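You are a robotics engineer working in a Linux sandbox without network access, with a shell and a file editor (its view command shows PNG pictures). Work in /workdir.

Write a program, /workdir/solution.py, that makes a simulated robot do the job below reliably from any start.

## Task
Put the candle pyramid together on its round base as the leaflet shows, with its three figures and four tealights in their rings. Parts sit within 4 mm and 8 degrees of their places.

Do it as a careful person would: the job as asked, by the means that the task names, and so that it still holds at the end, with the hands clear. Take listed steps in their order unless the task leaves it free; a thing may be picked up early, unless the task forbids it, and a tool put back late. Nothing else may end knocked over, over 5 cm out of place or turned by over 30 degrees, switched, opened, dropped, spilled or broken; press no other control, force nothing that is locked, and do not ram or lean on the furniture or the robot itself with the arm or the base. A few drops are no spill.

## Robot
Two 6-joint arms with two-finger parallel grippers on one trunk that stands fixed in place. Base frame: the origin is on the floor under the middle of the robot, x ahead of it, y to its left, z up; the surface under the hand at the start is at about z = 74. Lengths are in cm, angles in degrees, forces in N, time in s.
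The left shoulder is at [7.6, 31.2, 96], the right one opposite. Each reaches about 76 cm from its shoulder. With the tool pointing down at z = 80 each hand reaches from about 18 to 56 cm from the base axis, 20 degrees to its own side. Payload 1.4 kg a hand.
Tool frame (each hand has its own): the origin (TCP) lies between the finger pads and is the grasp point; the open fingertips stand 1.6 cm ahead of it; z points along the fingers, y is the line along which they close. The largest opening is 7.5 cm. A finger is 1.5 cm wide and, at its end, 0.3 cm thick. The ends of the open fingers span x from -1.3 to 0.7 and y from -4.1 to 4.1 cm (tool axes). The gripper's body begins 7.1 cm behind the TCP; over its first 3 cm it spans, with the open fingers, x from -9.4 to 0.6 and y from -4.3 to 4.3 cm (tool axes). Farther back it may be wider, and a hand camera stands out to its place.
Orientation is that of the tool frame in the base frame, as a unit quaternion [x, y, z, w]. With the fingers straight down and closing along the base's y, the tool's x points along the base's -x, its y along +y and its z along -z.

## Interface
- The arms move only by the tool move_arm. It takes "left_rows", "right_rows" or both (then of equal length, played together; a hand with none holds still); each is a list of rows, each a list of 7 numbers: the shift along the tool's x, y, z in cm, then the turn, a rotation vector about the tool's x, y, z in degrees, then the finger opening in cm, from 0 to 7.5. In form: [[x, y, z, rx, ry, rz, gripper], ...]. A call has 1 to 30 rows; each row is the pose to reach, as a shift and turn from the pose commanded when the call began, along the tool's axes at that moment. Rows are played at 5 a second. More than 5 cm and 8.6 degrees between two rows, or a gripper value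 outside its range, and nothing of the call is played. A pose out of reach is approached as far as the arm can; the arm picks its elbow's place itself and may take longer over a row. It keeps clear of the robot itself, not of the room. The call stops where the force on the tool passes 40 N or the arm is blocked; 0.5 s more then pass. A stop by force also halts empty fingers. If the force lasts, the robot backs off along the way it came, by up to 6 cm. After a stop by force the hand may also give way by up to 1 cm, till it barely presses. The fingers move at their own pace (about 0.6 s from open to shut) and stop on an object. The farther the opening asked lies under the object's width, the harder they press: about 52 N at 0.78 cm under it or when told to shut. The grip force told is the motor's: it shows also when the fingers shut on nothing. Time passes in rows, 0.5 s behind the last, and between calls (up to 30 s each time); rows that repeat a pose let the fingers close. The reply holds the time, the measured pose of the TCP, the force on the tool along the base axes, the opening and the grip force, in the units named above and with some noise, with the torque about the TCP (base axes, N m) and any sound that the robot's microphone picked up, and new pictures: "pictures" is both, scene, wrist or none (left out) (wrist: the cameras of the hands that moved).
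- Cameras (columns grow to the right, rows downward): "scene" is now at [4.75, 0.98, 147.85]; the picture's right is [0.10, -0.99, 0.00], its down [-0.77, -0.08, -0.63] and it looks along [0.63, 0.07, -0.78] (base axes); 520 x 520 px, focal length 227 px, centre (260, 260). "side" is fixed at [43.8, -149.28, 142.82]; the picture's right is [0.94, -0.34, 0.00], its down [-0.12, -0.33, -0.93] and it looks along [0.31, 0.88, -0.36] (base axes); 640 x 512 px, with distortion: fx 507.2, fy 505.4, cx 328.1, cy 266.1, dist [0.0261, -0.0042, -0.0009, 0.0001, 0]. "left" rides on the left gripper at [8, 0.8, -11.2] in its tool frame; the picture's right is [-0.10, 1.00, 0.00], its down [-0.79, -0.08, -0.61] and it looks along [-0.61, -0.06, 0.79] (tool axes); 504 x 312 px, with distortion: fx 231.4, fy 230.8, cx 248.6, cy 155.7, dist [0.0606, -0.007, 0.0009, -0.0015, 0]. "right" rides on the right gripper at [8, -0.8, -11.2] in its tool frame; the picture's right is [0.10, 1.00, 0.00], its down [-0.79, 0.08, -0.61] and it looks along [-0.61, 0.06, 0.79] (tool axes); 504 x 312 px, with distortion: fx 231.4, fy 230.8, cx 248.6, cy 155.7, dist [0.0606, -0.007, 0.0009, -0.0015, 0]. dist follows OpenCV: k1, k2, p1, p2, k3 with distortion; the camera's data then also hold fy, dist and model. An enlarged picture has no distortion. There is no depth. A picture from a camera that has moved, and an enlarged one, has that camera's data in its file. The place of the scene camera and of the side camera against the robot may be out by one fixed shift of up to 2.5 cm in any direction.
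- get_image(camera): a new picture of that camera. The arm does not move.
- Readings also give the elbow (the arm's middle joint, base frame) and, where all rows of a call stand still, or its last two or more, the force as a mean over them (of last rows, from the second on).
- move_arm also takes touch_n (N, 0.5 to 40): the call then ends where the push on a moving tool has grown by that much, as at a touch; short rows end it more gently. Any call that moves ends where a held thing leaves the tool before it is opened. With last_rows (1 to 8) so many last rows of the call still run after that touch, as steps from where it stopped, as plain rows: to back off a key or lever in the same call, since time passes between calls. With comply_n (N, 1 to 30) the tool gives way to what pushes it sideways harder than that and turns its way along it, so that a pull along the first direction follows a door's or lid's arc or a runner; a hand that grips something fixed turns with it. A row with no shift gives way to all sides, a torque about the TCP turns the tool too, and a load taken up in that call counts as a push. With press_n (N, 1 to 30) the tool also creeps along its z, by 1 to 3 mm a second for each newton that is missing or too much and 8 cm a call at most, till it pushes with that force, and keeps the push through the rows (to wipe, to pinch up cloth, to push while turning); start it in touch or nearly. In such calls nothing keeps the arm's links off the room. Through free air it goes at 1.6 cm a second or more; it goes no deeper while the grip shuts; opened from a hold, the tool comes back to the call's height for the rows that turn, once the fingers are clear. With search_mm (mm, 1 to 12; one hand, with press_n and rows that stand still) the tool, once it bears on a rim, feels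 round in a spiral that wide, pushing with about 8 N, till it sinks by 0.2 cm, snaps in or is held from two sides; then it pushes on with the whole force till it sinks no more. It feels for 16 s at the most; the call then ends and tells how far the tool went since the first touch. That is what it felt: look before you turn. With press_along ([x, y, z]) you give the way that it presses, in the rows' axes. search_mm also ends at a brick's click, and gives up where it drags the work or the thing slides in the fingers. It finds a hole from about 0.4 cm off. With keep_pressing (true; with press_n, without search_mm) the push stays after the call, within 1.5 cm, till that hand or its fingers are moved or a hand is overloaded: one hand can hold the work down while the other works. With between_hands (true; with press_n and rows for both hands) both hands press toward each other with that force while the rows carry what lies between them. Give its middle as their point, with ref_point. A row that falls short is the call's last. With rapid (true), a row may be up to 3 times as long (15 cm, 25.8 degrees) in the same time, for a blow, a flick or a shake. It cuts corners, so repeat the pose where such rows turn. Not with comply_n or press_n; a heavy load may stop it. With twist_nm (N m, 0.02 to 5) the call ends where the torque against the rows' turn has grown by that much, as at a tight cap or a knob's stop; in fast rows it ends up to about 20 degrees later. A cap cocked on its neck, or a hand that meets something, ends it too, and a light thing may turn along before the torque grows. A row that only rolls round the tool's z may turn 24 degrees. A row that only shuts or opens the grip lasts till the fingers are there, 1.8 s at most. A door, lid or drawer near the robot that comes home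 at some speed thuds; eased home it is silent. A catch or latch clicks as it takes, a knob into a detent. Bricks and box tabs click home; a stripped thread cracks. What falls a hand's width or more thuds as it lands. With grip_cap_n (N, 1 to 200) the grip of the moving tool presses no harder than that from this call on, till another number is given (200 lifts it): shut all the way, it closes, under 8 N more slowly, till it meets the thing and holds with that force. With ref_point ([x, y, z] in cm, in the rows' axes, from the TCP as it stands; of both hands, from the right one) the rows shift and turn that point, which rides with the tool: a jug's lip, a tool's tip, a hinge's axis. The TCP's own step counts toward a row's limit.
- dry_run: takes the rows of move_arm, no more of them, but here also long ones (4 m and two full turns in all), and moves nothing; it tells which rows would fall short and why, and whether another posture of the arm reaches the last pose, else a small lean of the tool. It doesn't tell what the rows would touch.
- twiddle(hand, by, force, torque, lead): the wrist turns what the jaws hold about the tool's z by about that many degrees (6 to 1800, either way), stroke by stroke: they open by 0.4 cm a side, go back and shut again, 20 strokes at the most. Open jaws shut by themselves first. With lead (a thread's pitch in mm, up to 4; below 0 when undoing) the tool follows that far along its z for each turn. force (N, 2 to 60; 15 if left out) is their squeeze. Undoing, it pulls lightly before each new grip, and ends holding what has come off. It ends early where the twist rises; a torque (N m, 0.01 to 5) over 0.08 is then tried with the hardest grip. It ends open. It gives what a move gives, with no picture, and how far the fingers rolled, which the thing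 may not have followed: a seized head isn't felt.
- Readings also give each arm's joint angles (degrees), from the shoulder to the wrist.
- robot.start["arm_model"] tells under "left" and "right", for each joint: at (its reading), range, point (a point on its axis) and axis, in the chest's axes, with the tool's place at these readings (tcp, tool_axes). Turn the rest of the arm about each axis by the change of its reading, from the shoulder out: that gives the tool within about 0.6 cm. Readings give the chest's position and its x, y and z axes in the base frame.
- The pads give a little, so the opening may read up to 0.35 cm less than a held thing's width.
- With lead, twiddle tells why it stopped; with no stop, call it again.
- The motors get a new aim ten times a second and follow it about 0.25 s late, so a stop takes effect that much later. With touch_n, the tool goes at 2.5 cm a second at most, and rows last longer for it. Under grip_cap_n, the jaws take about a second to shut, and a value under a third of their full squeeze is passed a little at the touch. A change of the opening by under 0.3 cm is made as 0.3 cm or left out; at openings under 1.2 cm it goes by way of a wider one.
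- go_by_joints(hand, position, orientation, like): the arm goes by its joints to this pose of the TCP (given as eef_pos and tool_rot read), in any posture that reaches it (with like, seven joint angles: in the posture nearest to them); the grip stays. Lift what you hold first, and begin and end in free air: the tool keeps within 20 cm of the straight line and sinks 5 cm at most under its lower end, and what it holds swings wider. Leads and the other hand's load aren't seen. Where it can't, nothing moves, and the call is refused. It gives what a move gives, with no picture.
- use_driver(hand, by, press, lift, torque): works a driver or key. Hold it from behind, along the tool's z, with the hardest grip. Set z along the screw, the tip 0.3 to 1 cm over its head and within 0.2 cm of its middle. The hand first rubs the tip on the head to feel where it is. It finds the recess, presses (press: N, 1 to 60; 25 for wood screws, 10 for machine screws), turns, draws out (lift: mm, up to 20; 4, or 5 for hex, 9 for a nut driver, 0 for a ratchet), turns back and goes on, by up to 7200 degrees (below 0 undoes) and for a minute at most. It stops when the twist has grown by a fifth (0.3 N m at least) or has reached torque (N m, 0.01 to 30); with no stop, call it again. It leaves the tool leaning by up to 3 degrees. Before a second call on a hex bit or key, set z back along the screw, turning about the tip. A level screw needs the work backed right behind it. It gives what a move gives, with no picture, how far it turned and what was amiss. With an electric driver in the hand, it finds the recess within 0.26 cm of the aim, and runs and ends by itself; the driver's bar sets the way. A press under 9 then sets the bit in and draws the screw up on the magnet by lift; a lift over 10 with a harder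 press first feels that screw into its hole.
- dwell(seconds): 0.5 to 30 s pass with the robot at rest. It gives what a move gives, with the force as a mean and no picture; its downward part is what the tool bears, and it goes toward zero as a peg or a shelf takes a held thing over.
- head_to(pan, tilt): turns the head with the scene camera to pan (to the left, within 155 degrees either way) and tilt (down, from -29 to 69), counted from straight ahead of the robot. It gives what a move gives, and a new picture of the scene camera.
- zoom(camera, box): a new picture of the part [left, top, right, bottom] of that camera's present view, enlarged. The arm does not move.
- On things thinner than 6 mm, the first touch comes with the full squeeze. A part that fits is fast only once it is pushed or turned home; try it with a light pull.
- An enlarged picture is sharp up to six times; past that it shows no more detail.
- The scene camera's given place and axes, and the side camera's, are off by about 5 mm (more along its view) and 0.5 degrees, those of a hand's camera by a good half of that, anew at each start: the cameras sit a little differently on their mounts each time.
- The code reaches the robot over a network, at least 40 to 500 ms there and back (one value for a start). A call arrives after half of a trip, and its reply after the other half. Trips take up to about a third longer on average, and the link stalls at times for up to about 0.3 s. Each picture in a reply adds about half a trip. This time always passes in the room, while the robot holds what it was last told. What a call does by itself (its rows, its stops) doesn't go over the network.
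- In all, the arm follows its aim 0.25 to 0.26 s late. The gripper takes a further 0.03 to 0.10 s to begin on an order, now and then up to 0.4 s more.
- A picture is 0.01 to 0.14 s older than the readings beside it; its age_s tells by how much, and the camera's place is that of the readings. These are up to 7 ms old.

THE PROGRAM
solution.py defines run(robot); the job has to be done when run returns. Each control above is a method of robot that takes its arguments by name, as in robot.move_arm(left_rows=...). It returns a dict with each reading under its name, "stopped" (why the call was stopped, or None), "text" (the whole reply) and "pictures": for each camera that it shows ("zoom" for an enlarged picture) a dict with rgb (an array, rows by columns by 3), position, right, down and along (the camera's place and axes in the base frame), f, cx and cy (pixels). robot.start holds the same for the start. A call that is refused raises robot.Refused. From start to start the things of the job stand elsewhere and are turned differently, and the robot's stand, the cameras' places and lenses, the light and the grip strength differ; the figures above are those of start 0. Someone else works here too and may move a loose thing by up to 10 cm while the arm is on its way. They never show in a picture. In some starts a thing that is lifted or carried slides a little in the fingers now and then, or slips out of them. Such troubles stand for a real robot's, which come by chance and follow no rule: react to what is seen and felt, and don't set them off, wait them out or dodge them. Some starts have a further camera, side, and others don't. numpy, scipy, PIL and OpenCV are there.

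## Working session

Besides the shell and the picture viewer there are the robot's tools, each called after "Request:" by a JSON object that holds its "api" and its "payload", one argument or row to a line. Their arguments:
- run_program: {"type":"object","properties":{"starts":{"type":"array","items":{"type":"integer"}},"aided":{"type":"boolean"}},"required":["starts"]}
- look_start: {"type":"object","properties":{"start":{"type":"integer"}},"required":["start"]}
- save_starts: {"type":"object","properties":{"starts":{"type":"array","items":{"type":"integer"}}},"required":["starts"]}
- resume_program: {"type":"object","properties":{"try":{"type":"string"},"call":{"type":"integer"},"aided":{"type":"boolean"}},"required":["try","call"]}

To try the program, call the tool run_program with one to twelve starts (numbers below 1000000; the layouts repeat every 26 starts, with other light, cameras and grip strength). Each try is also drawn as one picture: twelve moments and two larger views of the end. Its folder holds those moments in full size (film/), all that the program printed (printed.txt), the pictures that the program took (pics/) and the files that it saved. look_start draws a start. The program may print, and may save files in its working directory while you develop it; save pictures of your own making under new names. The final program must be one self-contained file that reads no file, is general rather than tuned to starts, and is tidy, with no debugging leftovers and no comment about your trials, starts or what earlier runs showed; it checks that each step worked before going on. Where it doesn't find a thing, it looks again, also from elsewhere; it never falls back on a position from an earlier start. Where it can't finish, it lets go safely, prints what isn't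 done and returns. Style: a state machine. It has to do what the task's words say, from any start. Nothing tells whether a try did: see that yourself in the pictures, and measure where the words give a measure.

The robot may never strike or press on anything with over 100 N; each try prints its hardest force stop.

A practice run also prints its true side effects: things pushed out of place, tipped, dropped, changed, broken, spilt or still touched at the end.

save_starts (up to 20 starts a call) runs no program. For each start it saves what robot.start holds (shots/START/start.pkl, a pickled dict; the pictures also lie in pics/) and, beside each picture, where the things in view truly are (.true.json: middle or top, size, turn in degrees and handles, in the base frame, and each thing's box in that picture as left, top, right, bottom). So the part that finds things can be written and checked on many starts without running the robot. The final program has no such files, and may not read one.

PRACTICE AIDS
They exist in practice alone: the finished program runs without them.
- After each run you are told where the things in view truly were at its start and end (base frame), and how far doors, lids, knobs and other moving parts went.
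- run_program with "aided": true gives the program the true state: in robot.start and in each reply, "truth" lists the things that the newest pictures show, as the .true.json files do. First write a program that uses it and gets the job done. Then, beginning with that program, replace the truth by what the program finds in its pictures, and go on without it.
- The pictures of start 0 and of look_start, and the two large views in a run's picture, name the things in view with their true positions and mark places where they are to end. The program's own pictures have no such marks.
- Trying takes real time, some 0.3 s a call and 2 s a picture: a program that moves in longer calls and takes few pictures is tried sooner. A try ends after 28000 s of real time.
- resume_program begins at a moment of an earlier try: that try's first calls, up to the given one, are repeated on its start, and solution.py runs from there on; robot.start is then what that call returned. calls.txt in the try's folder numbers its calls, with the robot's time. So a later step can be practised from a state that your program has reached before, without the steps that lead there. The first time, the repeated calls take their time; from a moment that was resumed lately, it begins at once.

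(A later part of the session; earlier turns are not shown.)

Request:
{"api": "run_program", "payload": {
  "starts": [26,28,37,38]
}}

```text
start 26: the program ran to its end; ended at 678 s after 424 calls; force stops 0; side effects: none; picture: runs/014_start26/film.png
truly, at the start (base frame, cm): round pyramid base middle [51.5, 7.0, 75.5], turned -90.0 degrees; pyramid spindle middle [60.0, 24.0, 81.7], turned -90.0 degrees; turned pyramid pillar middle [54.0, 24.0, 79.9], turned -90.0 degrees; turned pyramid pillar middle [48.0, 24.0, 79.9], turned -90.0 degrees; red cross beam middle [66.3, 32.0, 76.2], turned -90.0 degrees; white pyramid turntable middle [55.7, 36.5, 76.7], turned -90.0 degrees; turned snowman figure middle [43.3, 34.5, 77.6], turned -90.0 degrees; turned fir figure middle [35.5, 39.4, 76.6], turned -69.0 degrees; turned fir figure middle [43.3, 29.0, 77.6], turned -90.0 degrees; wooden fan wheel middle [61.5, -25.6, 77.6], turned -56.0 degrees; red pyramid tealight middle [43.0, -10.8, 75.8], turned -90.0 degrees; red pyramid tealight middle [44.0, -20.0, 75.8], turned -2.0 degrees; red pyramid tealight middle [46.3, -32.2, 74.8], turned -40.0 degrees; red pyramid tealight middle [53.7, -10.5, 75.8], turned -90.0 degrees; fan wheel board middle [54.5, -18.0, 75.2], turned -90.0 degrees; pillar board middle [54.5, 32.0, 75.2], turned -90.0 degrees
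truly, at the end (base frame, cm): round pyramid base middle [51.5, 7.0, 75.5], turned -90.0 degrees; pyramid spindle middle [51.5, 7.0, 82.5], turned -105.0 degrees; turned pyramid pillar middle [54.0, 24.0, 79.9], turned -90.0 degrees; turned pyramid pillar middle [33.9, 5.4, 78.8], turned -127.0 degrees; red cross beam middle [66.3, 32.0, 76.2], turned -90.0 degrees; white pyramid turntable middle [51.6, 7.0, 79.3], turned -88.0 degrees; turned snowman figure middle [48.2, 6.9, 80.9], turned -97.0 degrees; turned fir figure middle [53.3, 10.1, 80.9], turned 167.0 degrees; turned fir figure middle [53.5, 4.0, 80.9], turned -83.0 degrees; wooden fan wheel middle [61.5, -25.6, 77.6], turned -56.0 degrees; red pyramid tealight middle [57.4, 12.8, 76.6], turned -61.0 degrees; red pyramid tealight middle [45.7, 12.8, 76.6], turned 28.0 degrees; red pyramid tealight middle [45.8, 1.2, 76.6], turned 5.0 degrees; red pyramid tealight middle [57.4, 1.2, 76.6], turned -83.0 degrees
0) teal* teal* teal* teal* snow* fir* fir*
[410] 855s cpu 94 CARRY gap 1.58 force 30
Trouble: there is no free way for the left arm.
[410] 856s cpu 95 SURVEY 
    base [51.8   5.61 74.01] spin* turn* pill(54,23,t0) pill(18,50,t25) cros(67,31,t0) fan (62,-27,t0) teal* teal* teal* teal* snow* fir* fir*
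[414] 862s cpu 96 CARRY gap 1.58 force 30
Trouble: there is no free way for the left arm.
[414] 862s cpu 97 SURVEY 
    base [51.81  5.61 74.01] spin* turn* pill(54,23,t0) pill(18,50,t25) cros(67,31,t0) fan (62,-27,t0) teal* teal* teal* teal* snow* fir* fir*
[418] 868s cpu 97 CARRY gap 1.58 force 30
Trouble: there is no free way for the left arm.
[418] 868s cpu 98 PUT_ASIDE 
    [420] look L 0.08/0.4 ba 74 br 75 sp 64 tu 90 PILL 0.86(0.14) te 94 te 92 sn 72 fi 60
Not done: a pillar is not in its place.
Not done: a pillar is not in its place.
Not done: a cross beam is not in its place.
Not done: a fan wheel is not in its place.
                                                                                                                                                                                                                                                                                                                                                                                                                                                                                                                                                                                                                                                                                                                                                                                                                                                                                                                                                                                                                                                                                                                                                                                                                                                                                                                                                                                                                                                                                                                                                            
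END calls 424 pictures 183 time 886 cpu 99 troubles 15 open 4

start 28: the program ran to its end; ended at 942 s after 695 calls; force stops 3, the hardest at 44 N; side effects: cp figure is still touched; picture: runs/014_start28/film.png
truly, at the start (base frame, cm): round pyramid base middle [51.5, 12.0, 75.5], turned -90.0 degrees; pyramid spindle middle [60.0, 29.0, 81.7], turned -90.0 degrees; turned pyramid pillar middle [54.0, 29.0, 79.9], turned -90.0 degrees; turned pyramid pillar middle [48.0, 29.0, 79.9], turned -90.0 degrees; red cross beam middle [66.3, 37.0, 76.2], turned -90.0 degrees; white pyramid turntable middle [55.7, 41.5, 76.7], turned -90.0 degrees; turned snowman figure middle [50.4, 33.1, 77.6], turned -1.0 degrees; turned fir figure middle [47.0, 49.3, 76.6], turned 2.0 degrees; turned fir figure middle [47.6, 43.1, 77.6], turned 98.0 degrees; wooden fan wheel middle [59.7, -14.5, 77.6], turned -90.0 degrees; red pyramid tealight middle [43.0, -5.8, 75.8], turned -90.0 degrees; red pyramid tealight middle [43.0, -13.0, 75.8], turned -90.0 degrees; red pyramid tealight middle [38.7, -20.5, 75.4], turned 32.0 degrees; red pyramid tealight middle [50.0, -5.8, 75.8], turned -90.0 degrees; pillar board middle [54.5, 37.0, 75.2], turned -90.0 degrees; fan wheel board middle [54.5, -13.0, 75.2], turned -90.0 degrees
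truly, at the end (base frame, cm): round pyramid base middle [53.4, 11.5, 75.5], turned -93.0 degrees; pyramid spindle middle [56.7, 10.2, 82.2], turned -109.0 degrees; turned pyramid pillar middle [54.0, 29.0, 79.9], turned -90.0 degrees; turned pyramid pillar middle [48.0, 29.0, 79.9], turned -90.0 degrees; red cross beam middle [66.3, 37.0, 76.2], turned -90.0 degrees; white pyramid turntable middle [55.2, 10.8, 79.9], turned -99.0 degrees; turned snowman figure middle [50.4, 33.1, 77.6], turned -1.0 degrees; turned fir figure middle [47.0, 49.3, 76.6], turned 2.0 degrees; turned fir figure middle [22.6, 49.2, 92.9], turned 95.0 degrees; wooden fan wheel middle [59.7, -14.5, 77.6], turned -90.0 degrees; red pyramid tealight middle [59.4, 16.9, 76.6], turned -63.0 degrees; red pyramid tealight middle [58.8, 5.3, 76.6], turned -71.0 degrees; red pyramid tealight middle [47.2, 6.1, 76.6], turned 45.0 degrees; red pyramid tealight middle [47.9, 17.6, 76.6], turned -73.0 degrees; fan wheel board middle [54.5, -13.0, 75.2], turned -90.0 degrees; pillar board middle [54.5, 37.0, 75.2], turned -90.0 degrees
 4.1 cm and 4.0 degrees)
   TEXT right hand out of reach, approached as far as the arm can: row 1 (row 1: the arm would meet the robot's body; short by 2.7 cm and 2.0 degrees)
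Trouble: there is no free way for the left arm.
   TEXT right hand out of reach, approached as far as the arm can: row 1 (row 1: the arm would meet the robot's body; short by 4.3 cm and 4.0 degrees)
   TEXT right hand out of reach, approached as far as the arm can: row 1 (row 1: the arm would meet the robot's body; short by 2.6 cm and 2.0 degrees)
Not done: a tealight is not in its place.
Not done: a spindle is not in its place.
Not done: a turntable is not in its place.
Not done: a fir is not in its place.
Not done: a fir is not in its place.
Not done: a snowman is not in its place.
Not done: a pillar is not in its place.
Not done: a pillar is not in its place.
Not done: a cross beam is not in its place.
Not done: a fan wheel is not in its place.
                                                                                                                                                                                                                                                                                                                                                                                                                                                                                                                                                                                                                                                                                                                                                                                                                                                                                                                                                                                                                                                                                                                                                                                                                                                                                                                                                                                                                                                                                                                                                            
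END calls 695 pictures 182 time 1241 cpu 153 troubles 16 open 10

start 37: the program ran to its end; ended at 637 s after 386 calls; force stops 0; side effects: none; picture: runs/014_start37/film.png
truly, at the start (base frame, cm): round pyramid base middle [51.5, -3.0, 75.5], turned -90.0 degrees; pyramid spindle middle [59.7, 15.3, 81.7], turned -93.0 degrees; turned pyramid pillar middle [53.7, 15.6, 79.9], turned -93.0 degrees; turned pyramid pillar middle [47.7, 15.9, 79.9], turned -93.0 degrees; red cross beam middle [66.4, 23.1, 76.2], turned -93.0 degrees; white pyramid turntable middle [51.7, 23.8, 76.7], turned -7.0 degrees; turned snowman figure middle [43.5, 26.6, 77.6], turned -93.0 degrees; turned fir figure middle [40.6, 39.4, 76.6], turned -127.0 degrees; turned fir figure middle [43.3, 21.1, 77.6], turned -93.0 degrees; wooden fan wheel middle [59.7, -29.5, 77.6], turned -90.0 degrees; red pyramid tealight middle [43.0, -20.8, 75.8], turned -90.0 degrees; red pyramid tealight middle [43.0, -28.0, 75.8], turned -90.0 degrees; red pyramid tealight middle [47.5, -34.9, 75.8], turned 10.0 degrees; red pyramid tealight middle [50.0, -20.8, 75.8], turned -90.0 degrees; fan wheel board middle [54.5, -28.0, 75.2], turned -90.0 degrees; pillar board middle [54.6, 23.6, 75.2], turned -93.0 degrees
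truly, at the end (base frame, cm): round pyramid base middle [51.5, -3.0, 75.5], turned -90.0 degrees; pyramid spindle middle [51.5, -3.0, 82.5], turned -123.0 degrees; turned pyramid pillar middle [53.7, 15.6, 79.9], turned -93.0 degrees; turned pyramid pillar middle [34.5, -6.8, 78.8], turned -129.0 degrees; red cross beam middle [66.4, 23.1, 76.2], turned -93.0 degrees; white pyramid turntable middle [51.6, -3.0, 79.3], turned 27.0 degrees; turned snowman figure middle [48.1, -2.8, 80.9], turned -96.0 degrees; turned fir figure middle [53.5, 0.0, 80.9], turned 114.0 degrees; turned fir figure middle [53.2, -6.1, 80.9], turned -62.0 degrees; wooden fan wheel middle [59.7, -29.5, 77.6], turned -90.0 degrees; red pyramid tealight middle [45.7, 2.8, 76.6], turned -67.0 degrees; red pyramid tealight middle [57.4, -8.8, 76.6], turned -68.0 degrees; red pyramid tealight middle [57.3, 2.8, 76.6], turned 47.0 degrees; red pyramid tealight middle [45.7, -8.8, 76.6], turned -68.0 degrees
l* teal* teal* teal* snow* fir* fir*
[372] 811s cpu 84 CARRY gap 1.57 force 32
Trouble: there is no free way for the left arm.
[372] 811s cpu 85 SURVEY 
    base [51.27 -0.48 74.01] spin* turn* pill(53,18,t0) pill(16,50,t35) cros(66,26,t0) fan (59,-27,t0) teal* teal* teal* teal* snow* fir* fir*
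[376] 817s cpu 86 CARRY gap 1.57 force 32
Trouble: there is no free way for the left arm.
[376] 817s cpu 87 SURVEY 
    base [51.27 -0.48 74.01] spin* turn* pill(53,18,t0) pill(16,50,t35) cros(66,26,t0) fan (59,-27,t0) teal* teal* teal* teal* snow* fir* fir*
[380] 823s cpu 87 CARRY gap 1.57 force 32
Trouble: there is no free way for the left arm.
[380] 823s cpu 88 PUT_ASIDE 
    [382] look L 0.05/0.3 ba 80 br 85 sp 83 tu 94 PILL 0.92(0.06) te 94 te 95 sn 78 fi 55 fi 76
Not done: a pillar is not in its place.
Not done: a pillar is not in its place.
Not done: a cross beam is not in its place.
Not done: a fan wheel is not in its place.
                                                                                                                                                                                                                                                                                                                                                                                                                                                                                                                                                                                                                                                                                                                                                                                                                                                                                                                                                                                                                                                                                                                                                                                                                                                                                                                                                                                                                                                                                                                                                            
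END calls 386 pictures 173 time 842 cpu 89 troubles 15 open 4

start 38: the program ran to its end; ended at 1292 s after 715 calls; force stops 0; side effects: cp fan is still touched; picture: runs/014_start38/film.png
truly, at the start (base frame, cm): round pyramid base middle [53.1, -2.0, 75.5], turned -86.0 degrees; pyramid spindle middle [60.0, 14.0, 81.7], turned -90.0 degrees; turned pyramid pillar middle [54.0, 14.0, 79.9], turned -90.0 degrees; turned pyramid pillar middle [48.0, 14.0, 79.9], turned -90.0 degrees; red cross beam middle [66.3, 22.0, 76.2], turned -90.0 degrees; white pyramid turntable middle [55.7, 26.5, 76.7], turned -90.0 degrees; turned snowman figure middle [44.2, 16.4, 77.6], turned 79.0 degrees; turned fir figure middle [44.5, 38.1, 74.8], turned 164.0 degrees; turned fir figure middle [50.2, 18.5, 77.6], turned 78.0 degrees; wooden fan wheel middle [62.6, -27.5, 77.6], turned -104.0 degrees; red pyramid tealight middle [43.0, -20.8, 75.8], turned -90.0 degrees; red pyramid tealight middle [43.0, -28.0, 75.8], turned -90.0 degrees; red pyramid tealight middle [43.3, -40.9, 74.8], turned -124.0 degrees; red pyramid tealight middle [50.0, -20.8, 75.8], turned -90.0 degrees; pillar board middle [54.5, 22.0, 75.2], turned -90.0 degrees; fan wheel board middle [54.5, -28.0, 75.2], turned -90.0 degrees
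truly, at the end (base frame, cm): round pyramid base middle [53.1, -2.0, 75.5], turned -86.0 degrees; pyramid spindle middle [53.2, -2.0, 82.6], turned -125.0 degrees; turned pyramid pillar middle [52.6, 5.6, 80.7], turned -102.0 degrees; turned pyramid pillar middle [53.6, -9.6, 80.7], turned -109.0 degrees; red cross beam middle [53.2, -2.0, 84.9], turned -86.0 degrees; white pyramid turntable middle [53.2, -2.0, 79.3], turned -92.0 degrees; turned snowman figure middle [49.7, -1.9, 81.0], turned 100.0 degrees; turned fir figure middle [55.0, 0.9, 80.9], turned 112.0 degrees; turned fir figure middle [54.9, -5.1, 80.9], turned 97.0 degrees; wooden fan wheel middle [53.3, -2.1, 90.1], turned -87.0 degrees; red pyramid tealight middle [58.6, 4.2, 76.6], turned -55.0 degrees; red pyramid tealight middle [47.0, 3.5, 76.6], turned -50.0 degrees; red pyramid tealight middle [47.7, -8.1, 76.6], turned -24.0 degrees; red pyramid tealight middle [59.3, -7.4, 76.6], turned -76.0 degrees; fan wheel board middle [54.5, -28.0, 75.2], turned -90.0 degrees; pillar board middle [54.5, 22.0, 75.2], turned -90.0 degrees
ol.frame, goal, stride) + [goal], sinking=True)
    ~~~~~~~~~~~^^^^^^^^^^^^^^^^^^^^^^^^^^^^^^^^^^^^^^^^^^^^^^^^^^^^^^^^^^^^^^^^^^^
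  File "solution.py", line 1304, in follow
    self.play(arm, [moved(arm.reading_for(tool), -lag) for tool in tools])
    ~~~~~~~~~^^^^^^^^^^^^^^^^^^^^^^^^^^^^^^^^^^^^^^^^^^^^^^^^^^^^^^^^^^^^^
  File "solution.py", line 1289, in play
    reply = self.robot.move_arm(**{arm.side + "_rows": rows}, **options)
  File "solution.py", line 1738, in call
    reply = getattr(self.r, name)(**kw)
           ~~~~~~~~~~~~^^
    nap()
    ~~~^^
       ~~~~~~~~~~~~~^^^^^^^^^^^^^^^^^^^^
  File "solution.py", line 1866, in _late
    raise RuntimeError('watchdog')
RuntimeError: watchdog

                                                                                                                                                                                                                                                                                                                                                                                                                                                                                                                                                                                                                                                                                                                                                                                                                                                                                                                                                                                                                                                                                                                                                                                                                                                                                                                                                                                                                                                                                                                                                            
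END calls 715 pictures 249 time 1500 cpu 121 troubles 3 open 1
```

```bash
cd /workdir && grep -v "^ *$" runs/014_start38/printed.txt | cut -c1-190 | grep -n "APPROACH\|Trouble\|BACK_OFF\|wiggle\|STOPPED\|TEXT\|SURVEY" | head -80
```

```text
2:[8] 8s cpu 1 SURVEY 
9:[16] 54s cpu 15 APPROACH tealight at [ 44.47 -23.33  75.  ] tilt 0 left hold -53/38 
31:    [47] wiggle at height 0.42 [ 0.12 -0.04  0.42]
33:[48] 135s cpu 19 BACK_OFF 
44:    [62] wiggle at height 0.44 [0.11 0.01 0.44]
46:[63] 167s cpu 20 BACK_OFF 
54:    [72] wiggle at height 0.40 [ 0.02 -0.15  0.4 ]
56:[73] 191s cpu 21 BACK_OFF 
64:    [82] wiggle at height 0.49 [ 0.1  -0.05  0.49]
66:[83] 215s cpu 21 BACK_OFF 
77:    [97] wiggle at height 0.50 [ 0.03 -0.14  0.5 ]
79:[98] 250s cpu 22 BACK_OFF 
87:    [109] wiggle at height 0.46 [ 0.16 -0.04  0.46]
89:[110] 279s cpu 23 BACK_OFF 
90:Trouble: the tealight does not go in as it is held.
94:[117] 299s cpu 26 APPROACH tealight at [38.05 -3.85 74.  ] tilt 0 left hold -45/30 
110:    [137] wiggle at height 0.46 [ 0.08 -0.03  0.46]
118:[144] 352s cpu 30 APPROACH tealight at [ 51.45 -23.41  75.  ] tilt 0 right hold 15/30 
137:    [172] wiggle at height 0.54 [0.15 0.08 0.54]
139:[173] 419s cpu 33 BACK_OFF 
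153:[187] 439s cpu 35 APPROACH tealight at [ 44.4  -30.56  75.  ] tilt 0 right hold -0/20 
178:[220] 503s cpu 41 APPROACH tealight at [ 44.52 -43.42  74.  ] tilt 0 right hold -75/20 
200:[246] 557s cpu 45 APPROACH spindle at [61.69 11.55 75.11] tilt 0 left hold -8/35 
225:[279] 630s cpu 50 APPROACH turntable at [57.59 23.94 75.  ] tilt 0 left hold -8/45 
244:    [309] wiggle at height 8.89 [0.04 0.05 8.89]
252:[320] 715s cpu 55 APPROACH fir at [52.05 16.03 75.  ] tilt 0 left hold -37/56 
276:Trouble: the fir or its seat does not show where it should.
277:[370] 828s cpu 60 SURVEY 
283:[382] 869s cpu 64 APPROACH fir at [38.39 -4.3  74.  ] tilt 0 right hold 45/45 
308:[414] 928s cpu 69 APPROACH fir at [46.42 33.19 75.33] tilt 101 left hold 90/-37 
339:[460] 1019s cpu 76 APPROACH snowman at [46.01 13.97 75.  ] tilt 0 left hold -23/39 
370:[512] 1118s cpu 87 APPROACH pillar at [49.68 11.64 75.1 ] tilt 0 right hold 45/45 
379:Trouble: the pillar or its seat does not show where it should.
380:[524] 1141s cpu 89 SURVEY 
392:    [541] wiggle at height 0.93 [0.4  0.27 0.93]
400:[548] 1201s cpu 95 APPROACH pillar at [55.73 11.59 75.1 ] tilt 0 left hold -16/25 
419:    [576] wiggle at height 0.82 [ 0.1  -0.05  0.82]
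427:[583] 1272s cpu 101 APPROACH cross beam at [68.18 19.48 75.8 ] tilt 0 left hold -91/0 
457:[622] 1337s cpu 107 APPROACH fan wheel at [ 63.97 -30.19  75.  ] tilt 0 right hold 16/30 
479:[652] 1396s cpu 112 APPROACH fan wheel at [54.74 -4.41 87.52] tilt 0 left hold -36/38 
504:[688] 1456s cpu 117 APPROACH fan wheel at [54.85 -4.31 87.47] tilt 1 left hold -35/39 
```

View /workdir/runs/014_start38/film.png

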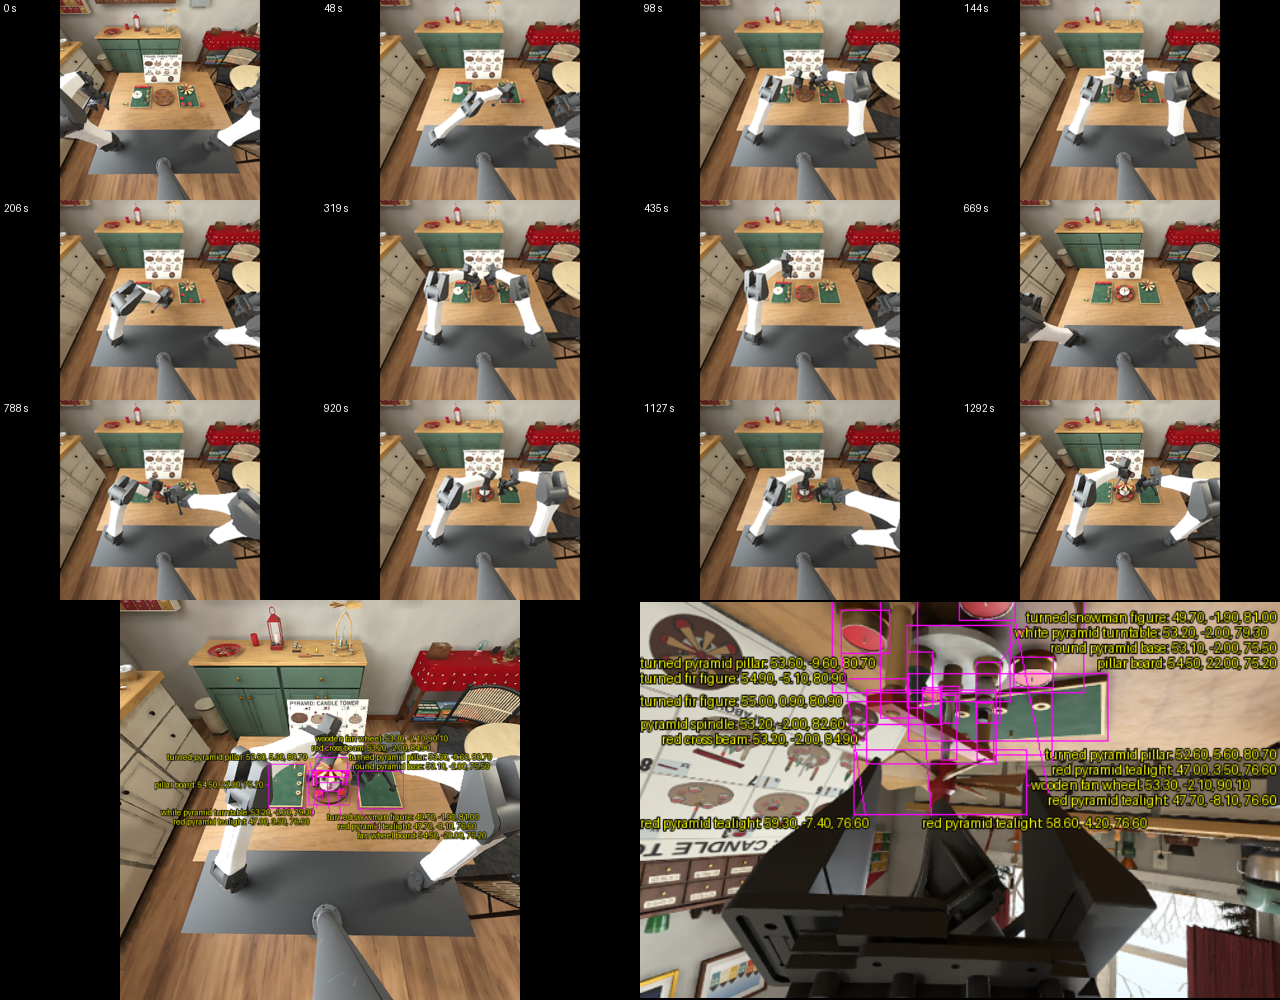

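```bash
cd /workdir && grep -v "^ *$" runs/014_start38/printed.txt | cut -c1-170 | sed -n '427,505p'
```

```text
[583] 1272s cpu 101 APPROACH cross beam at [68.18 19.48 75.8 ] tilt 0 left hold -91/0 
    [586] look L 0.27/0.4 br 81 CROS 0.94(0.10)
[586] 1279s cpu 101 GRASP 
    [590] settle x3 miss [ 0.06 -0.02  0.1 ] lag [-0.04 -0.06  0.23  0.32 -0.06  0.14]
    [591] look L 0.08/0.2 br 83 CROS 0.73(0.02)
    [592] settle x1 miss [0.04 0.   0.  ] lag [-0.01 -0.06  0.23  0.18  0.03  0.05]
[594] 1288s cpu 102 CARRY gap 2.44 force 32
    [596] look L 0.19/0.1 BASE 0.68(0.10) br 47 tu 83 pi 84 CROS 0.81(0.14) te 95 te 86 sn 54
        part-seat [-0.18  0.2   7.01] tilt [-0.9  1.1 -0.3]
[597] 1295s cpu 102 POST_WATCHER 
    [599] look R 0.06/0.3 ba 71 br 81 br 78 CROS 0.78(0.08)
[599] 1301s cpu 103 LINE_UP 
    [602] settle x3 miss [ 0.02 -0.05  0.05] lag [-0.12  0.05 -0.26  0.52  0.39  0.19]
    [604] look L 0.12/0.2 R 0.06/0.1 BASE 0.67(0.04) br 88 br 63 tu 81 pi 82 CROS 0.82(0.07) te 95 te 93 sn 56
        part-seat [ 0.02 -0.16  5.23] tilt [ 0.4 -0.5  0.4]
    [606] settle x2 miss [-0.   -0.06 -0.05] lag [-0.21  0.04 -0.54  0.84  0.6   0.17]
    [608] look L 0.03/0.1 R 0.03/0.1 BASE 0.68(0.02) br 89 br 62 tu 84 pi 84 CROS 0.81(0.01) te 95 te 90 sn 56
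        part-seat [ 0.01 -0.11  5.05] tilt [ 0.1 -0.1  0. ]
[608] 1314s cpu 104 LOWER 
[610] 1317s cpu 104 LINE_UP 
    [613] settle x3 miss [0.01 0.01 0.2 ] lag [-0.1  -0.    0.05  0.12  0.23 -0.1 ]
    [615] look L 0.04/0.2 R 0.03/0.1 BASE 0.73(0.01) br 91 sp 83 tu 87 pi 69 pi 84 CROS 0.81(0.03) te 96 te 93 te 79 sn 58
        part-seat [0.03 0.01 1.67] tilt [-0.2  0.  -0.1]
[615] 1326s cpu 105 LOWER 
    [618] look L 0.07/0.1 R 0.02/0.1 BASE 0.71(0.08) br 91 sp 74 tu 86 pi 75 pi 88 CROS 0.81(0.03) te 97 te 98 te 59 sn 57
        part-seat [0.13 0.   0.1 ] tilt [-0.3  0.1 -0.1]
[618] 1331s cpu 106 RELEASE 
    [622] look L 0.06/0.1 R 0.02/0.0 BASE 0.68(0.03) br 91 br 59 sp 90 tu 88 pi 87 CROS 0.85(0.05) te 89 te 92 sn 56 fi 12
        part-seat [ 0.11 -0.02  0.05] tilt [-0.1  0.2 -0.2]
[622] 1337s cpu 106 CHOOSE 
[622] 1337s cpu 107 APPROACH fan wheel at [ 63.97 -30.19  75.  ] tilt 0 right hold 16/30 
    [625] look R 0.16/0.4 ba 74 br 58 br 93 FAN  0.91(0.02) te 45
[625] 1346s cpu 108 GRASP 
    [628] settle x2 miss [ 0.01 -0.03  0.01] lag [ 0.    0.    0.39  0.28 -0.21  0.34]
    [629] look R 0.12/0.1 ba 77 br 94 FAN  0.85(0.14) te 45
    [630] settle x1 miss [-0.   -0.09 -0.04] lag [ 0.   -0.07  0.36  0.21 -0.34  0.41]
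[632] 1354s cpu 108 CARRY gap 1.66 force 31
    [634] look R 0.07/0.2 ba 50 br 87 SPIN 0.89(0.02) tu 85 pi 83 cr 77 FAN  0.80(0.06) fi 63
        part-seat [-0.34 -0.11  3.91] tilt [-0.2  1.8 -0. ]
[635] 1362s cpu 109 POST_WATCHER 
    [637] look L 0.23/0.3 ba 75 br 86 sp 73 pi 88 cr 86 FAN  0.79(0.03) te 84 sn 72 fi 64
[637] 1370s cpu 109 LINE_UP 
    [642] settle x5 miss [-0.03  0.04  0.14] lag [-0.21 -0.05 -0.2  -0.01  0.47  0.44]
    [644] look L 0.03/0.2 R 0.03/0.4 ba 56 br 87 br 86 SPIN 0.83(0.04) tu 87 pi 81 cr 84 FAN  0.84(0.04) sn 83 fi 71
        part-seat [-0.11 -0.06  2.56] tilt [-0.1 -1.1  0.3]
[644] 1383s cpu 110 LOWER 
    [648] look L 0.02/0.1 R 0.02/0.1 ba 62 br 89 br 85 SPIN 0.76(0.02) tu 85 pi 80 pi 86 cr 88 FAN  0.81(0.03) sn 81 fi 73
        part-seat [0.06 0.05 0.32] tilt [ 1.8 -2.9 -1. ]
[648] 1391s cpu 111 RELEASE 
    [652] look L 0.02/0.1 R 0.03/0.1 ba 67 br 90 br 85 SPIN 0.80(0.02) pi 89 cr 81 FAN  0.88(0.44) sn 77 fi 42
        part-seat [-0.09  0.06  0.32] tilt [-0.6 -0.5 -1.2]
[652] 1396s cpu 111 CHOOSE 
[652] 1396s cpu 112 APPROACH fan wheel at [54.74 -4.41 87.52] tilt 0 left hold -36/38 
    [655] look L 0.03/0.2 br 90 pi 48 cr 51 FAN  0.88(0.11)
[655] 1404s cpu 113 GRASP 
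    [657] settle x1 miss [-0.05  0.05 -0.08] lag [-0.14  0.04 -0.01  0.29  0.48  0.02]
    [658] look L 0.06/0.2 ba 57 br 72 tu 81 pi 85 cr 79 FAN  0.88(0.18) fi 68
    [660] settle x2 miss [ 0.05 -0.09  0.17] lag [-0.1  -0.08  0.19  0.24  0.18  0.12]
[662] 1412s cpu 113 CARRY gap 1.66 force 32
    [664] look L 0.07/0.0 br 88 pi 71 cr 88 FAN  0.82(0.06)
        part-seat [0.15 0.18 4.33] tilt [-0.1  0.2 -0.3]
[665] 1416s cpu 113 POST_WATCHER 
    [667] look R 0.15/0.1 ba 60 br 80 sp 89 pi 87 cr 72 FAN  0.82(0.22) te 82 sn 69 fi 68
[667] 1423s cpu 114 LINE_UP 
    [673] settle x6 miss [ 0.08  0.05 -0.12] lag [-0.17  0.02 -0.37  0.5   0.51  0.29]
    [675] look L 0.17/0.2 R 0.03/0.1 ba 39 br 84 br 84 SPIN 0.84(0.02) pi 82 cr 74 FAN  0.82(0.18) sn 75 fi 54
        part-seat [ 0.16 -0.06  2.3 ] tilt [ 0.7 -0.2 -0.1]
    [678] settle x3 miss [-0.07  0.05 -0.07] lag [-0.27 -0.03 -0.51  0.71  0.79  0.12]
    [680] look L 0.07/0.1 R 0.03/0.1 ba 40 br 83 br 79 SPIN 0.82(0.00) pi 85 cr 73 FAN  0.83(0.05) sn 72 fi 45
        part-seat [-0.11 -0.    2.31] tilt [0.  0.2 0. ]
[680] 1443s cpu 115 LOWER 
    [684] look L 0.05/0.1 R 0.03/0.1 ba 47 br 88 br 84 SPIN 0.91(0.00) tu 82 pi 90 cr 74 FAN  0.84(0.02) sn 77 fi 56
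        part-seat [0.14 0.07 0.31] tilt [-0.9 -2.1  0.4]
[684] 1450s cpu 116 RELEASE 
    [688] look L 0.05/0.1 R 0.04/0.0 ba 11 br 83 br 85 SPIN 0.94(0.01) pi 87 cr 70 FAN  0.85(0.42) sn 77 fi 50
        part-seat [0.06 0.22 0.27] tilt [-1.2 -0.3  0.6]
[688] 1455s cpu 116 CHOOSE 
[688] 1456s cpu 117 APPROACH fan wheel at [54.85 -4.31 87.47] tilt 1 left hold -35/39 
    [691] look L 0.01/0.1 br 90 cr 32 FAN  0.89(0.05)
```

```bash
cd /workdir && cat src/e_kinds.py src/i_plan.py
```

```text
# ---------------------------------------------------------------- the kit

BASE_TOP, SOCKET_TOP, FOOT = 1.8, 3.0, 1.1
RINGS = [(-5.8, 5.8), (5.8, 5.8), (5.8, -5.8), (-5.8, -5.8)]
SOCKETS = [(0, -7.6), (0, 7.6)]
HOLDERS = [(5.5, -8), (-0.5, -8), (-6.5, -8)]
PLATE_TOP = 0.69
NESTS = [(spin(turn) @ [3.5, 0, 0])[:2] for turn in (60, 180, 300)]


def base_shape():
    low, high = BASE_TOP, SOCKET_TOP
    shape = Shape().turned([(0, 0), (11, 0), (11, low - 0.45), (10.87, low - 0.13), (10.55, low), (0, low)], grain=0.5, sharp=0.1)
    for at in RINGS:
        shape.turned([(1.96, low), (2.275, low), (2.275, low + 0.6), (2.055, low + 0.6), (1.96, low + 0.5), (1.96, low)], BRASS, at)
    for at, radius, cue in [((0, 0), 1.295, BRASS)] + [(at, 1.195, RED) for at in SOCKETS]:
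        shape.turned([(0, low), (radius, low), (radius, high), (0.54, high), (0.425, high - 0.12), (0.425, low + 0.1),
                      (0, low + 0.1)], cue, at)
    return shape


def board_shape(holders):
    shape = Shape(0.25).hull(block((-14.25, -10.5, 0), (14.25, 10.5, 1)), WOOD, 0.6, lambda a, b: a[2] + b[2] > 1.5)
    felt = [(13.65, 9.9, 1), (13.65, -9.9, 1), (-13.65, -9.9, 1), (-13.65, 9.9, 1)]
    for start, end in zip(felt, felt[1:] + felt[:1]):
        shape.line(start, end, UP, UP, FELT, WOOD, 0.35)
    for at in HOLDERS if holders else ():
        shape.turned([(0, 1), (1.2, 1), (1.2, 2.2), (0.45, 2.2), (0.45, 1), (0, 1)], WOOD, at)
    for y in (-4.5, 4.5) if holders else ():
        shape.hull(block((10.0, y - 0.4, 1), (13.6, y + 0.4, 1.8)), WOOD, drawn=lambda a, b: a[0] + b[0] < 21)
    return shape


def tealight_shape():
    return Shape().turned([(0, 0), (1.9, 0), (1.9, 1.6), (1.84, 1.6, RED), (0, 1.6)])


def spindle_shape():
    return Shape().turned([(0, 0), (0.3, 0), (0.395, 0.1), (0.395, FOOT, BRASS), (1.2, FOOT, BRASS), (1.2, 1.65, BRASS),
                           (0.395, 1.65), (0.395, 13.01), (0.2, 13.3), (0, 13.3)])


def turntable_shape():
    low = PLATE_TOP
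    shape = Shape().turned([(0.445, 0, WHITE), (5.2, 0, WHITE), (5.2, low, WHITE), (0.89, low), (0.89, 3.4), (0.445, 3.4),
                            (0.445, 0)], WOOD)
    for at in NESTS:
        shape.turned([(1.07, low), (1.36, low), (1.36, low + 0.47), (1.07, low + 0.47), (1.07, low)], WOOD, at)
    return shape


def fir_shape():
    return Shape().turned([(0, 0, WOOD), (1, 0, WOOD), (1, 1.53), (1.035, 1.53), (0.555, 2.73), (0.835, 2.73), (0.375, 3.85),
                           (0.595, 3.85), (0.02, 5.2), (0, 5.2)], GREEN)


def snowman_shape():
    def ball(radius, height, turns):
        return [(radius * np.cos(a), height + radius * np.sin(a), WHITE) for a in np.radians(turns)]

    return Shape().turned([(0, 0, WOOD), (1, 0, WOOD), (1, 1.53, WOOD), *ball(0.99, 2.4, range(-55, 50, 20)),
                           (0.735, 3.13, RED), (0.735, 3.33, RED), *ball(0.72, 3.77, range(-30, 40, 20)), (0.52, 4.28),
                           (0.71, 4.28), (0.71, 4.4), (0.44, 4.4), (0.44, 5.2), (0, 5.2)], DARK)


def pillar_shape():
    return Shape().turned([(0, 0), (0.3, 0), (0.395, 0.1), (0.395, FOOT), (0.895, FOOT), (0.895, 1.7), (0.68, 2), (0.8, 2.55),
                           (0.8, 7.15), (0.68, 7.7), (0.895, 8), (0.895, 8.6), (0.395, 8.6), (0.395, 9.6), (0.29, 9.7),
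                           (0, 9.7)], WOOD)


def beam_shape():
    shape = Shape().hull(block((-1.2, -9, 0), (1.2, 9, 0.9)), RED)
    for at in SOCKETS + [(0, 0)]:
        shape.turned([(0.49, 0.901), (0.48, 0.901), (0.48, -0.001), (0.49, -0.001)], PLAIN, at)
    return shape


def fan_shape():
    shape = Shape().turned([(0, 0), (1.29, 0), (1.29, 2.6), (0.885, 3), (0.885, 4.8), (0.5, 5.3), (0, 5.3)], RED)
    blade = [(x, side * y, z) for x, y in ((1.1, 0.28), (7.7, 1.555)) for side in (-1, 1) for z in (-0.1, 0.1)]
    for turn in range(0, 360, 45):
        shape.hull(apply(pose((0, 0, 1.72), spin(turn) @ rot([np.radians(28), 0, 0])), blade), WOOD, 0.4)
    return shape


def grips(leans, width, tip, best=30):
    """Holds on a round part, as tool pose, width and cost; tip gives the fingertips' way ahead and height."""
    holds = []
    for lean in leans:
        turn = tool_turn(0, lean)
        ahead, height = tip(np.sin(np.radians(lean)), np.cos(np.radians(lean)))
        holds.append((pose(np.array([ahead, 0, height]) - 1.6 * turn[:, 2], turn), width, min(((lean - best) / 25) ** 2, 3)))
    return holds


def low_grips(leans, width, floor, best=30):
    """Holds whose fingertips end just above a height."""
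    return grips(leans, width, lambda sin, cos: (0.2 + 0.3 * sin, floor + 0.6 * abs(sin)), best)


def shaft_grips(heights, width):
    """Holds on a shaft: deep ones where it stands, shallow ones for where it lies."""
    return [hold for height in heights for leans, depth in (((25, 35, 45, 55), 1.3), ((66, 75, 90), 0.25 * width))
            for hold in grips(leans, width, lambda sin, cos: (depth * sin, height - 1.3 * cos), 33)]


def both_ways(holds):
    """Adds the holds that take a lying part from above with the hand turned round."""
    return holds + [(tool @ pose(turn=spin(180)), width, cost) for tool, width, cost in holds if angle(-tool[:3, 2]) > 80]


def beam_grips():
    """Holds across the beam from its left end, flat or, where the reach is short, rolled onto two edges."""
    holds = []
    for along in (3.0, 6.2):
        for lean in (0, 10):
            for roll, depth, cost in ((0, 0.25, 0), (20, 0.45, 1.8), (24, 0.35, 7)):
                turn = pitch(-roll) @ tool_turn(-90, lean)
                tool = pose(np.array([0, along, 0.45]) - (1.6 - depth) * turn[:, 2], turn)
                holds.append((tool, 2.4 * turn[0, 1] + 0.9 * turn[2, 1], cost))
    return holds


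class Kind:
    """A sort of part.

    fold is how often it repeats in a turn, 0 if it is round; lies is its tilt when it lies; from a tilt of
    rocks it stands up by itself. The fingers open by margin beyond it, and are aimed dip under their hold.
    """

    def __init__(self, name, shape, holds, fold=0, squeeze=35, lies=None, rocks=0, margin=1.2, dip=0.0):
        self.name, self.shape, self.holds, self.fold, self.lies = name, shape, both_ways(holds), fold, lies
        self.squeeze, self.rocks, self.margin, self.dip = squeeze, rocks, margin, dip
        self.azimuths = np.array([pose(turn=spin(turn)) for turn in np.arange(0, 360, 180 if fold == 2 else 7.5)])

    def tipped(self, hold):
        """A hold that is too level for a flat top, as it is with the part set down on the edge of its foot."""
        tool, foot = hold[0], self.shape.skin[self.shape.skin[:, 2] < 0.01, 0].max()
        tilt = np.radians(np.clip(angle(-tool[:3, 2]) - 48, 0, self.rocks))
        return pose(foot * np.sin(tilt) * UP, rot(tilt * unit(np.cross(UP, tool[:3, 2])))) @ tool, *hold[1:]

    def turns(self, lying):
        """The ways in which such a part may rest on a flat top."""
        if lying:
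            return [spin(turn) @ pitch(self.lies) for turn in range(0, 360, 20)] if self.lies else []
        return [spin(turn) for turn in np.arange(0, 360 / self.fold, 15)] if self.fold else [np.eye(3)]


FIGURE_GRIPS = low_grips((25, 32, 39, 45, 50, 56, 64, 70, 98), 2.0, 0.7, 36)
TEALIGHT = Kind("tealight", tealight_shape(), low_grips((10, 20, 30, 38, 45), 3.8, 0.85, 22), squeeze=18, lies=90)
SPINDLE = Kind("spindle", spindle_shape(), shaft_grips((8.5,), 0.8), lies=94)
TURNTABLE = Kind("turntable", turntable_shape(), low_grips((40, 45, 50), 1.78, 1.4, 42), fold=3)
FIR = Kind("fir", fir_shape(), FIGURE_GRIPS, lies=101, rocks=19)
SNOWMAN = Kind("snowman", snowman_shape(), FIGURE_GRIPS, lies=96, rocks=17)
PILLAR = Kind("pillar", pillar_shape(), shaft_grips((5.2, 6.4), 1.6), lies=90)
BEAM = Kind("cross beam", beam_shape(), beam_grips(), fold=2, margin=0.8, dip=0.25)
FAN = Kind("fan wheel", fan_shape(), low_grips((20, 30, 38, 45, 52), 1.77, 3.1), fold=8)

STEADY = spread((0.15, 0.15, 0.01), (0.02, 0.02, 0.4))
STANDING = spread((0.3, 0.3, 0.02), (0.2, 0.2, 3))
SOCKETED = spread((0.05, 0.05, 0.02), (1, 1, 3))
SPINNING = spread((0.05, 0.05, 0.02), (0.6, 0.6, 8))
LOOSE = spread((0.3, 0.3, 0.3), (6, 6, 6))


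class Thing(Body):
    def __init__(self, shape, local=np.eye(4), parent=None):
        super().__init__(local, parent)
        self.shape, self.doubt = shape, STEADY

    @property
    def middle(self):
        return apply(self.frame, self.shape.middle)

    @property
    def axis(self):
        return self.frame[:3, 2]

    def distance(self, points, within=3.0):
        """How far points lie from the thing, up to a limit."""
        gaps = np.full(points.shape[:-1], within, np.float32)
        near = np.sum((points - self.middle.astype(points.dtype)) ** 2, -1) < (self.shape.radius + within) ** 2
        near &= points[..., 2] < apply(self.frame, self.shape.skin)[:, 2].max() + within
        gaps[near] = np.minimum(self.shape.distance(apply(inv(self.frame), points[near]).astype(np.float32)), within)
        return gaps


class Part(Thing):
    def __init__(self, kind):
        super().__init__(kind.shape)
        self.kind, self.found, self.seat = kind, False, None
        self.failures = Counter()

    def put(self, frame, parent, doubt, seat=None):
        self.parent, self.doubt, self.seat, self.found = parent, doubt, seat, True
        self.frame = frame


class Seat(Body):
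    """A part's place in the pyramid; at each of its gates, by height, the part has to be lined up to go on."""

    def __init__(self, kind, carrier, place, gates, play=0.1, mouths=((0, 0),)):
        super().__init__(pose(place), carrier)
        self.kind, self.gates, self.play = kind, gates, play
        self.sunk = min(0.35, gates[-1] - 0.22)
        self.mouths = np.pad(np.array(mouths, float), ((0, 0), (0, 1)))

    def miss(self, part):
        """How far a part is from sitting here: sideways and upward in cm, and its tilt in degrees."""
        frame = inv(self.frame) @ part.frame
        mouths = apply(frame, self.mouths)
        return cdist(mouths[:, :2], self.mouths[:, :2]).min(1).max(), np.abs(mouths[:, 2]).max(), angle(frame[:3, 2])


# ---------------------------------------------------------------- planning

BERTH = 1.3  # a hand on its way keeps so far from things


def hand_points(tools, gaps):
    points = GRIPPER + np.reshape(gaps, (-1, 1, 1)) * SPREADS
    return apply(tools, points).astype(np.float32)


def clearances(world, points, things, slack=0.0):
    """For sets of points, the least distance to the table, to the leaflet behind the boards and to each thing."""
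    behind = max(board.place[0] for board in world.boards) + 14.7
    gaps = [points[..., 2] - TABLE, behind + 0.4 * (points[..., 2] - TABLE) - points[..., 0]]
    gaps += [thing.distance(points) for thing in things]
    return np.stack([np.min(gap - slack, -1) for gap in gaps], -1)


def stand_costs(world, arm, tools, gaps, things, rises=(0, 2.5, 5, 8, 11)):
    """How hard it is for an arm to stand at each tool pose and rise from it; infinite where it cannot."""
    shape, tools = tools.shape[:-2], tools.reshape(-1, 4, 4)
    gaps = np.broadcast_to(gaps, shape).ravel()
    joints = arm.joints(tools)
    room = np.min([joint_room(arm.joints(shifted(tools, rise * UP))) for rise in (0, 3)], 0)
    costs = np.where(room > 0, (np.maximum(12 - room, 0) / 8) ** 2 + 0.2 * joints[:, 4] ** 2 + 0.1 * joints[:, 5] ** 2, np.inf)
    slack = 0.02 * np.maximum(np.linalg.norm(GRIPPER, axis=1) - 2, 0)
    for rise in rises:
        able = np.isfinite(costs)
        if able.any():
            clear = clearances(world, hand_points(shifted(tools[able], rise * UP), gaps[able]), things, slack)
            tight = np.exp(-np.maximum(clear, 0) / 0.3).sum(1)
            costs[able] += np.where(clear.min(1) > 0.02, tight * (2 if rise < 3 else 1), np.inf)
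    return costs.reshape(shape)


class Options:
    """The ways in which an arm can hold a part that is at a frame, by hold and by turn about the part's axis."""

    def __init__(self, world, arm, part, frame, holds):
        self.arm, self.holds, self.frame = arm, holds, frame
        self.tools = frame @ part.kind.azimuths @ np.array([hold[0] for hold in holds])[:, None]
        widths, costs = np.array([hold[1:] for hold in holds]).T[:, :, None]
        things = world.things(part) + [Thing(part.shape, frame)]
        self.costs = stand_costs(world, arm, self.tools, widths + part.kind.margin, things) + costs / 2
        self.costs += np.array([[part.failures[arm, k]] for k in range(len(holds))])
        self.costs = self.costs.reshape(len(holds), part.kind.fold or len(part.kind.azimuths), -1)
        self.least = self.costs.min(1)

    def best(self, hold, turn):
        """The tool's pose and the part's width for a hold, at the best of the turns that look alike."""
        tools = self.tools[hold].reshape(-1, self.least.shape[1], 4, 4)
        return tools[np.argmin(self.costs[hold, :, turn]), turn], self.holds[hold][1]


def link(here, there):
    """The cheapest way, as cost, options, hold and turn, to bring a part from one frame to another with one hold."""
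    best = np.inf, None, 0, 0
    for start, end in zip(here, there):
        total = start.least + end.least
        if total.min() < best[0]:
            best = total.min(), start, *np.unravel_index(np.argmin(total), total.shape)
    return best


def free_spots(world, part, count):
    """Places on the bare table where a part has room, the handiest for both arms first."""
    grid = np.pad(np.mgrid[30:47:4.0, -28:45:4.0].reshape(2, -1).T, ((0, 0), (0, 1)), constant_values=TABLE + 0.5)
    need = min(part.shape.radius, 8) + 1.5
    room = np.min([thing.distance(grid, need + 1) for thing in world.things(part)], 0)
    spots = []
    for spot in sorted(grid[room > need], key=lambda spot: norm(spot[:2] - (39, world.base.place[1] / 2))):
        if all(norm(spot - other) > 7 for other in spots):
            spots.append(spot)
    return spots[:count]


def stopovers(world, part, lying):
    """Frames at which a part can be set down on the way."""
    frames = []
    for spot in free_spots(world, part, 3 if lying or part.kind.fold else 6):
        for turn in part.kind.turns(lying)[::2]:
            frames.append(pose(np.append((spot - turn @ part.shape.middle)[:2], TABLE - (part.shape.skin @ turn[2]).min()), turn))
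    return frames


def landing(world, arm, part, frame, holds):
    """The ways to set a part down at a stopover."""
    return Options(world, arm, part, frame, [part.kind.tipped(hold) if angle(frame[:3, 2]) < 45 else hold for hold in holds])


def route(world, arms, part, goal):
    """The first leg of the cheapest way to bring a part to a goal: total cost, the leg's link and its stopover."""
    def options(frame, way=Options):
        return [way(world, arm, part, frame, part.kind.holds) for arm in arms]

    here, ends = options(part.frame), options(goal)
    leg = link(here, ends)
    best, stops = (leg[0], leg, None), []
    for lying in (False, True) if angle(part.axis) > 45 else (False,):
        if best[0] < (30 if lying else 12):
            break
        for frame in stopovers(world, part, lying):
            there = options(frame)
            onward = min([link(there, ends)[0]] + [link(there, other)[0] + cost + 8 for other, cost in stops])
            if not lying:
                there = options(frame, landing)
                stops.append((there, onward))
            leg = link(here, there)
            if leg[0] + onward + 8 < best[0]:
                best = leg[0] + onward + 8, leg, frame
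    return best


def way_over(world, arm, goal, things):
    """Tool poses that rise and cross by the joints, as low as is safe, to a place right over the goal."""
    start = arm.tool.frame
    ends = arm.joints(np.array([start, goal]))
    count = int(max(norm(goal[:3, 3] - start[:3, 3]) / 2.4, np.degrees(np.abs(ends[1] - ends[0]).max()) / 6)) + 1
    tools = arm.tools(np.linspace(*ends, 2 * count + 1))
    tools[0], tools[-1] = start, goal
    points = hand_points(tools, max(arm.gap, arm.opening))
    if arm.load:
        points = np.hstack([points, apply(tools @ arm.load.local, arm.load.shape.skin).astype(np.float32)])
    lifts, free = np.full(len(tools), 20.0), np.ones(len(tools), bool)
    for _ in range(20):
        if not free.any():
            break
        free[free] = clearances(world, points[free] + np.float32(np.outer(lifts[free] - 1, UP))[:, None], things).min(1) > BERTH
        lifts[free] -= 1
    heights = tools[:, 2, 3] + lifts
    steps = np.abs(np.arange(len(tools))[:, None] - np.arange(len(tools)))
    heights = np.max(heights - 1.2 * np.maximum(steps - 2, 0), 1)
    tools[:, 2, 3] = np.minimum(np.maximum.accumulate(heights), np.maximum.accumulate(heights[::-1])[::-1])
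    if lifts.max() == 20 or joint_room(arm.joints(tools)).min() < -4:
        raise Trouble("there is no free way for the %s arm" % arm.side)
    return [*between(start, tools[0], 1.2), *tools[::2]]


def lookouts(world, helper, worker, focus, things):
    """Poses, the best first, from which the idle hand's camera sees a point from another side than the working one."""
    aim = np.append(focus[:2], (focus[2] + TABLE + BASE_TOP) / 2)
    tools, costs = [], []
    for azimuth in range(-120, 121, 12):
        for lean in (22, 35, 48):
            for distance in (24, 29, 35):
                turn, sight = tool_turn(azimuth, lean), tool_turn(azimuth, lean + 23)[:, 2]
                tools.append(pose(aim - distance * sight - turn @ helper.camera.local[:3, 3], turn))
                costs.append(3 * (sight @ unit(focus - worker.camera.place)) ** 2 + distance / 12)
    tools = np.array(tools)
    costs = np.array(costs) + stand_costs(world, helper, tools, 7.5, things, (-2,))
    ring = np.array([spin(turn)[:, 0] for turn in range(0, 360, 45)])
    spots, rated = np.vstack([focus + 1.2 * ring, focus + 0.6 * ring + 0.7 * UP]), []
    for k in np.argsort(costs)[:min(70, np.isfinite(costs).sum())]:
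        column = hand_points(tools[k:k + 1], 7.5)[0, ::3] + np.outer(np.arange(-12, 13, 4), UP)[:, None]
        if min(thing.distance(column, 4).min() for thing in worker.things) > 3:
            eye = apply(tools[k], helper.camera.local[:3, 3])
            hidden = [t.shape.hides(apply(inv(t.frame), eye), apply(inv(t.frame), spots)) for t in things + worker.things]
            rated.append((costs[k] + 6 * np.any(hidden, 0).mean(), k))
    return [tools[k] for _, k in sorted(rated)]
```

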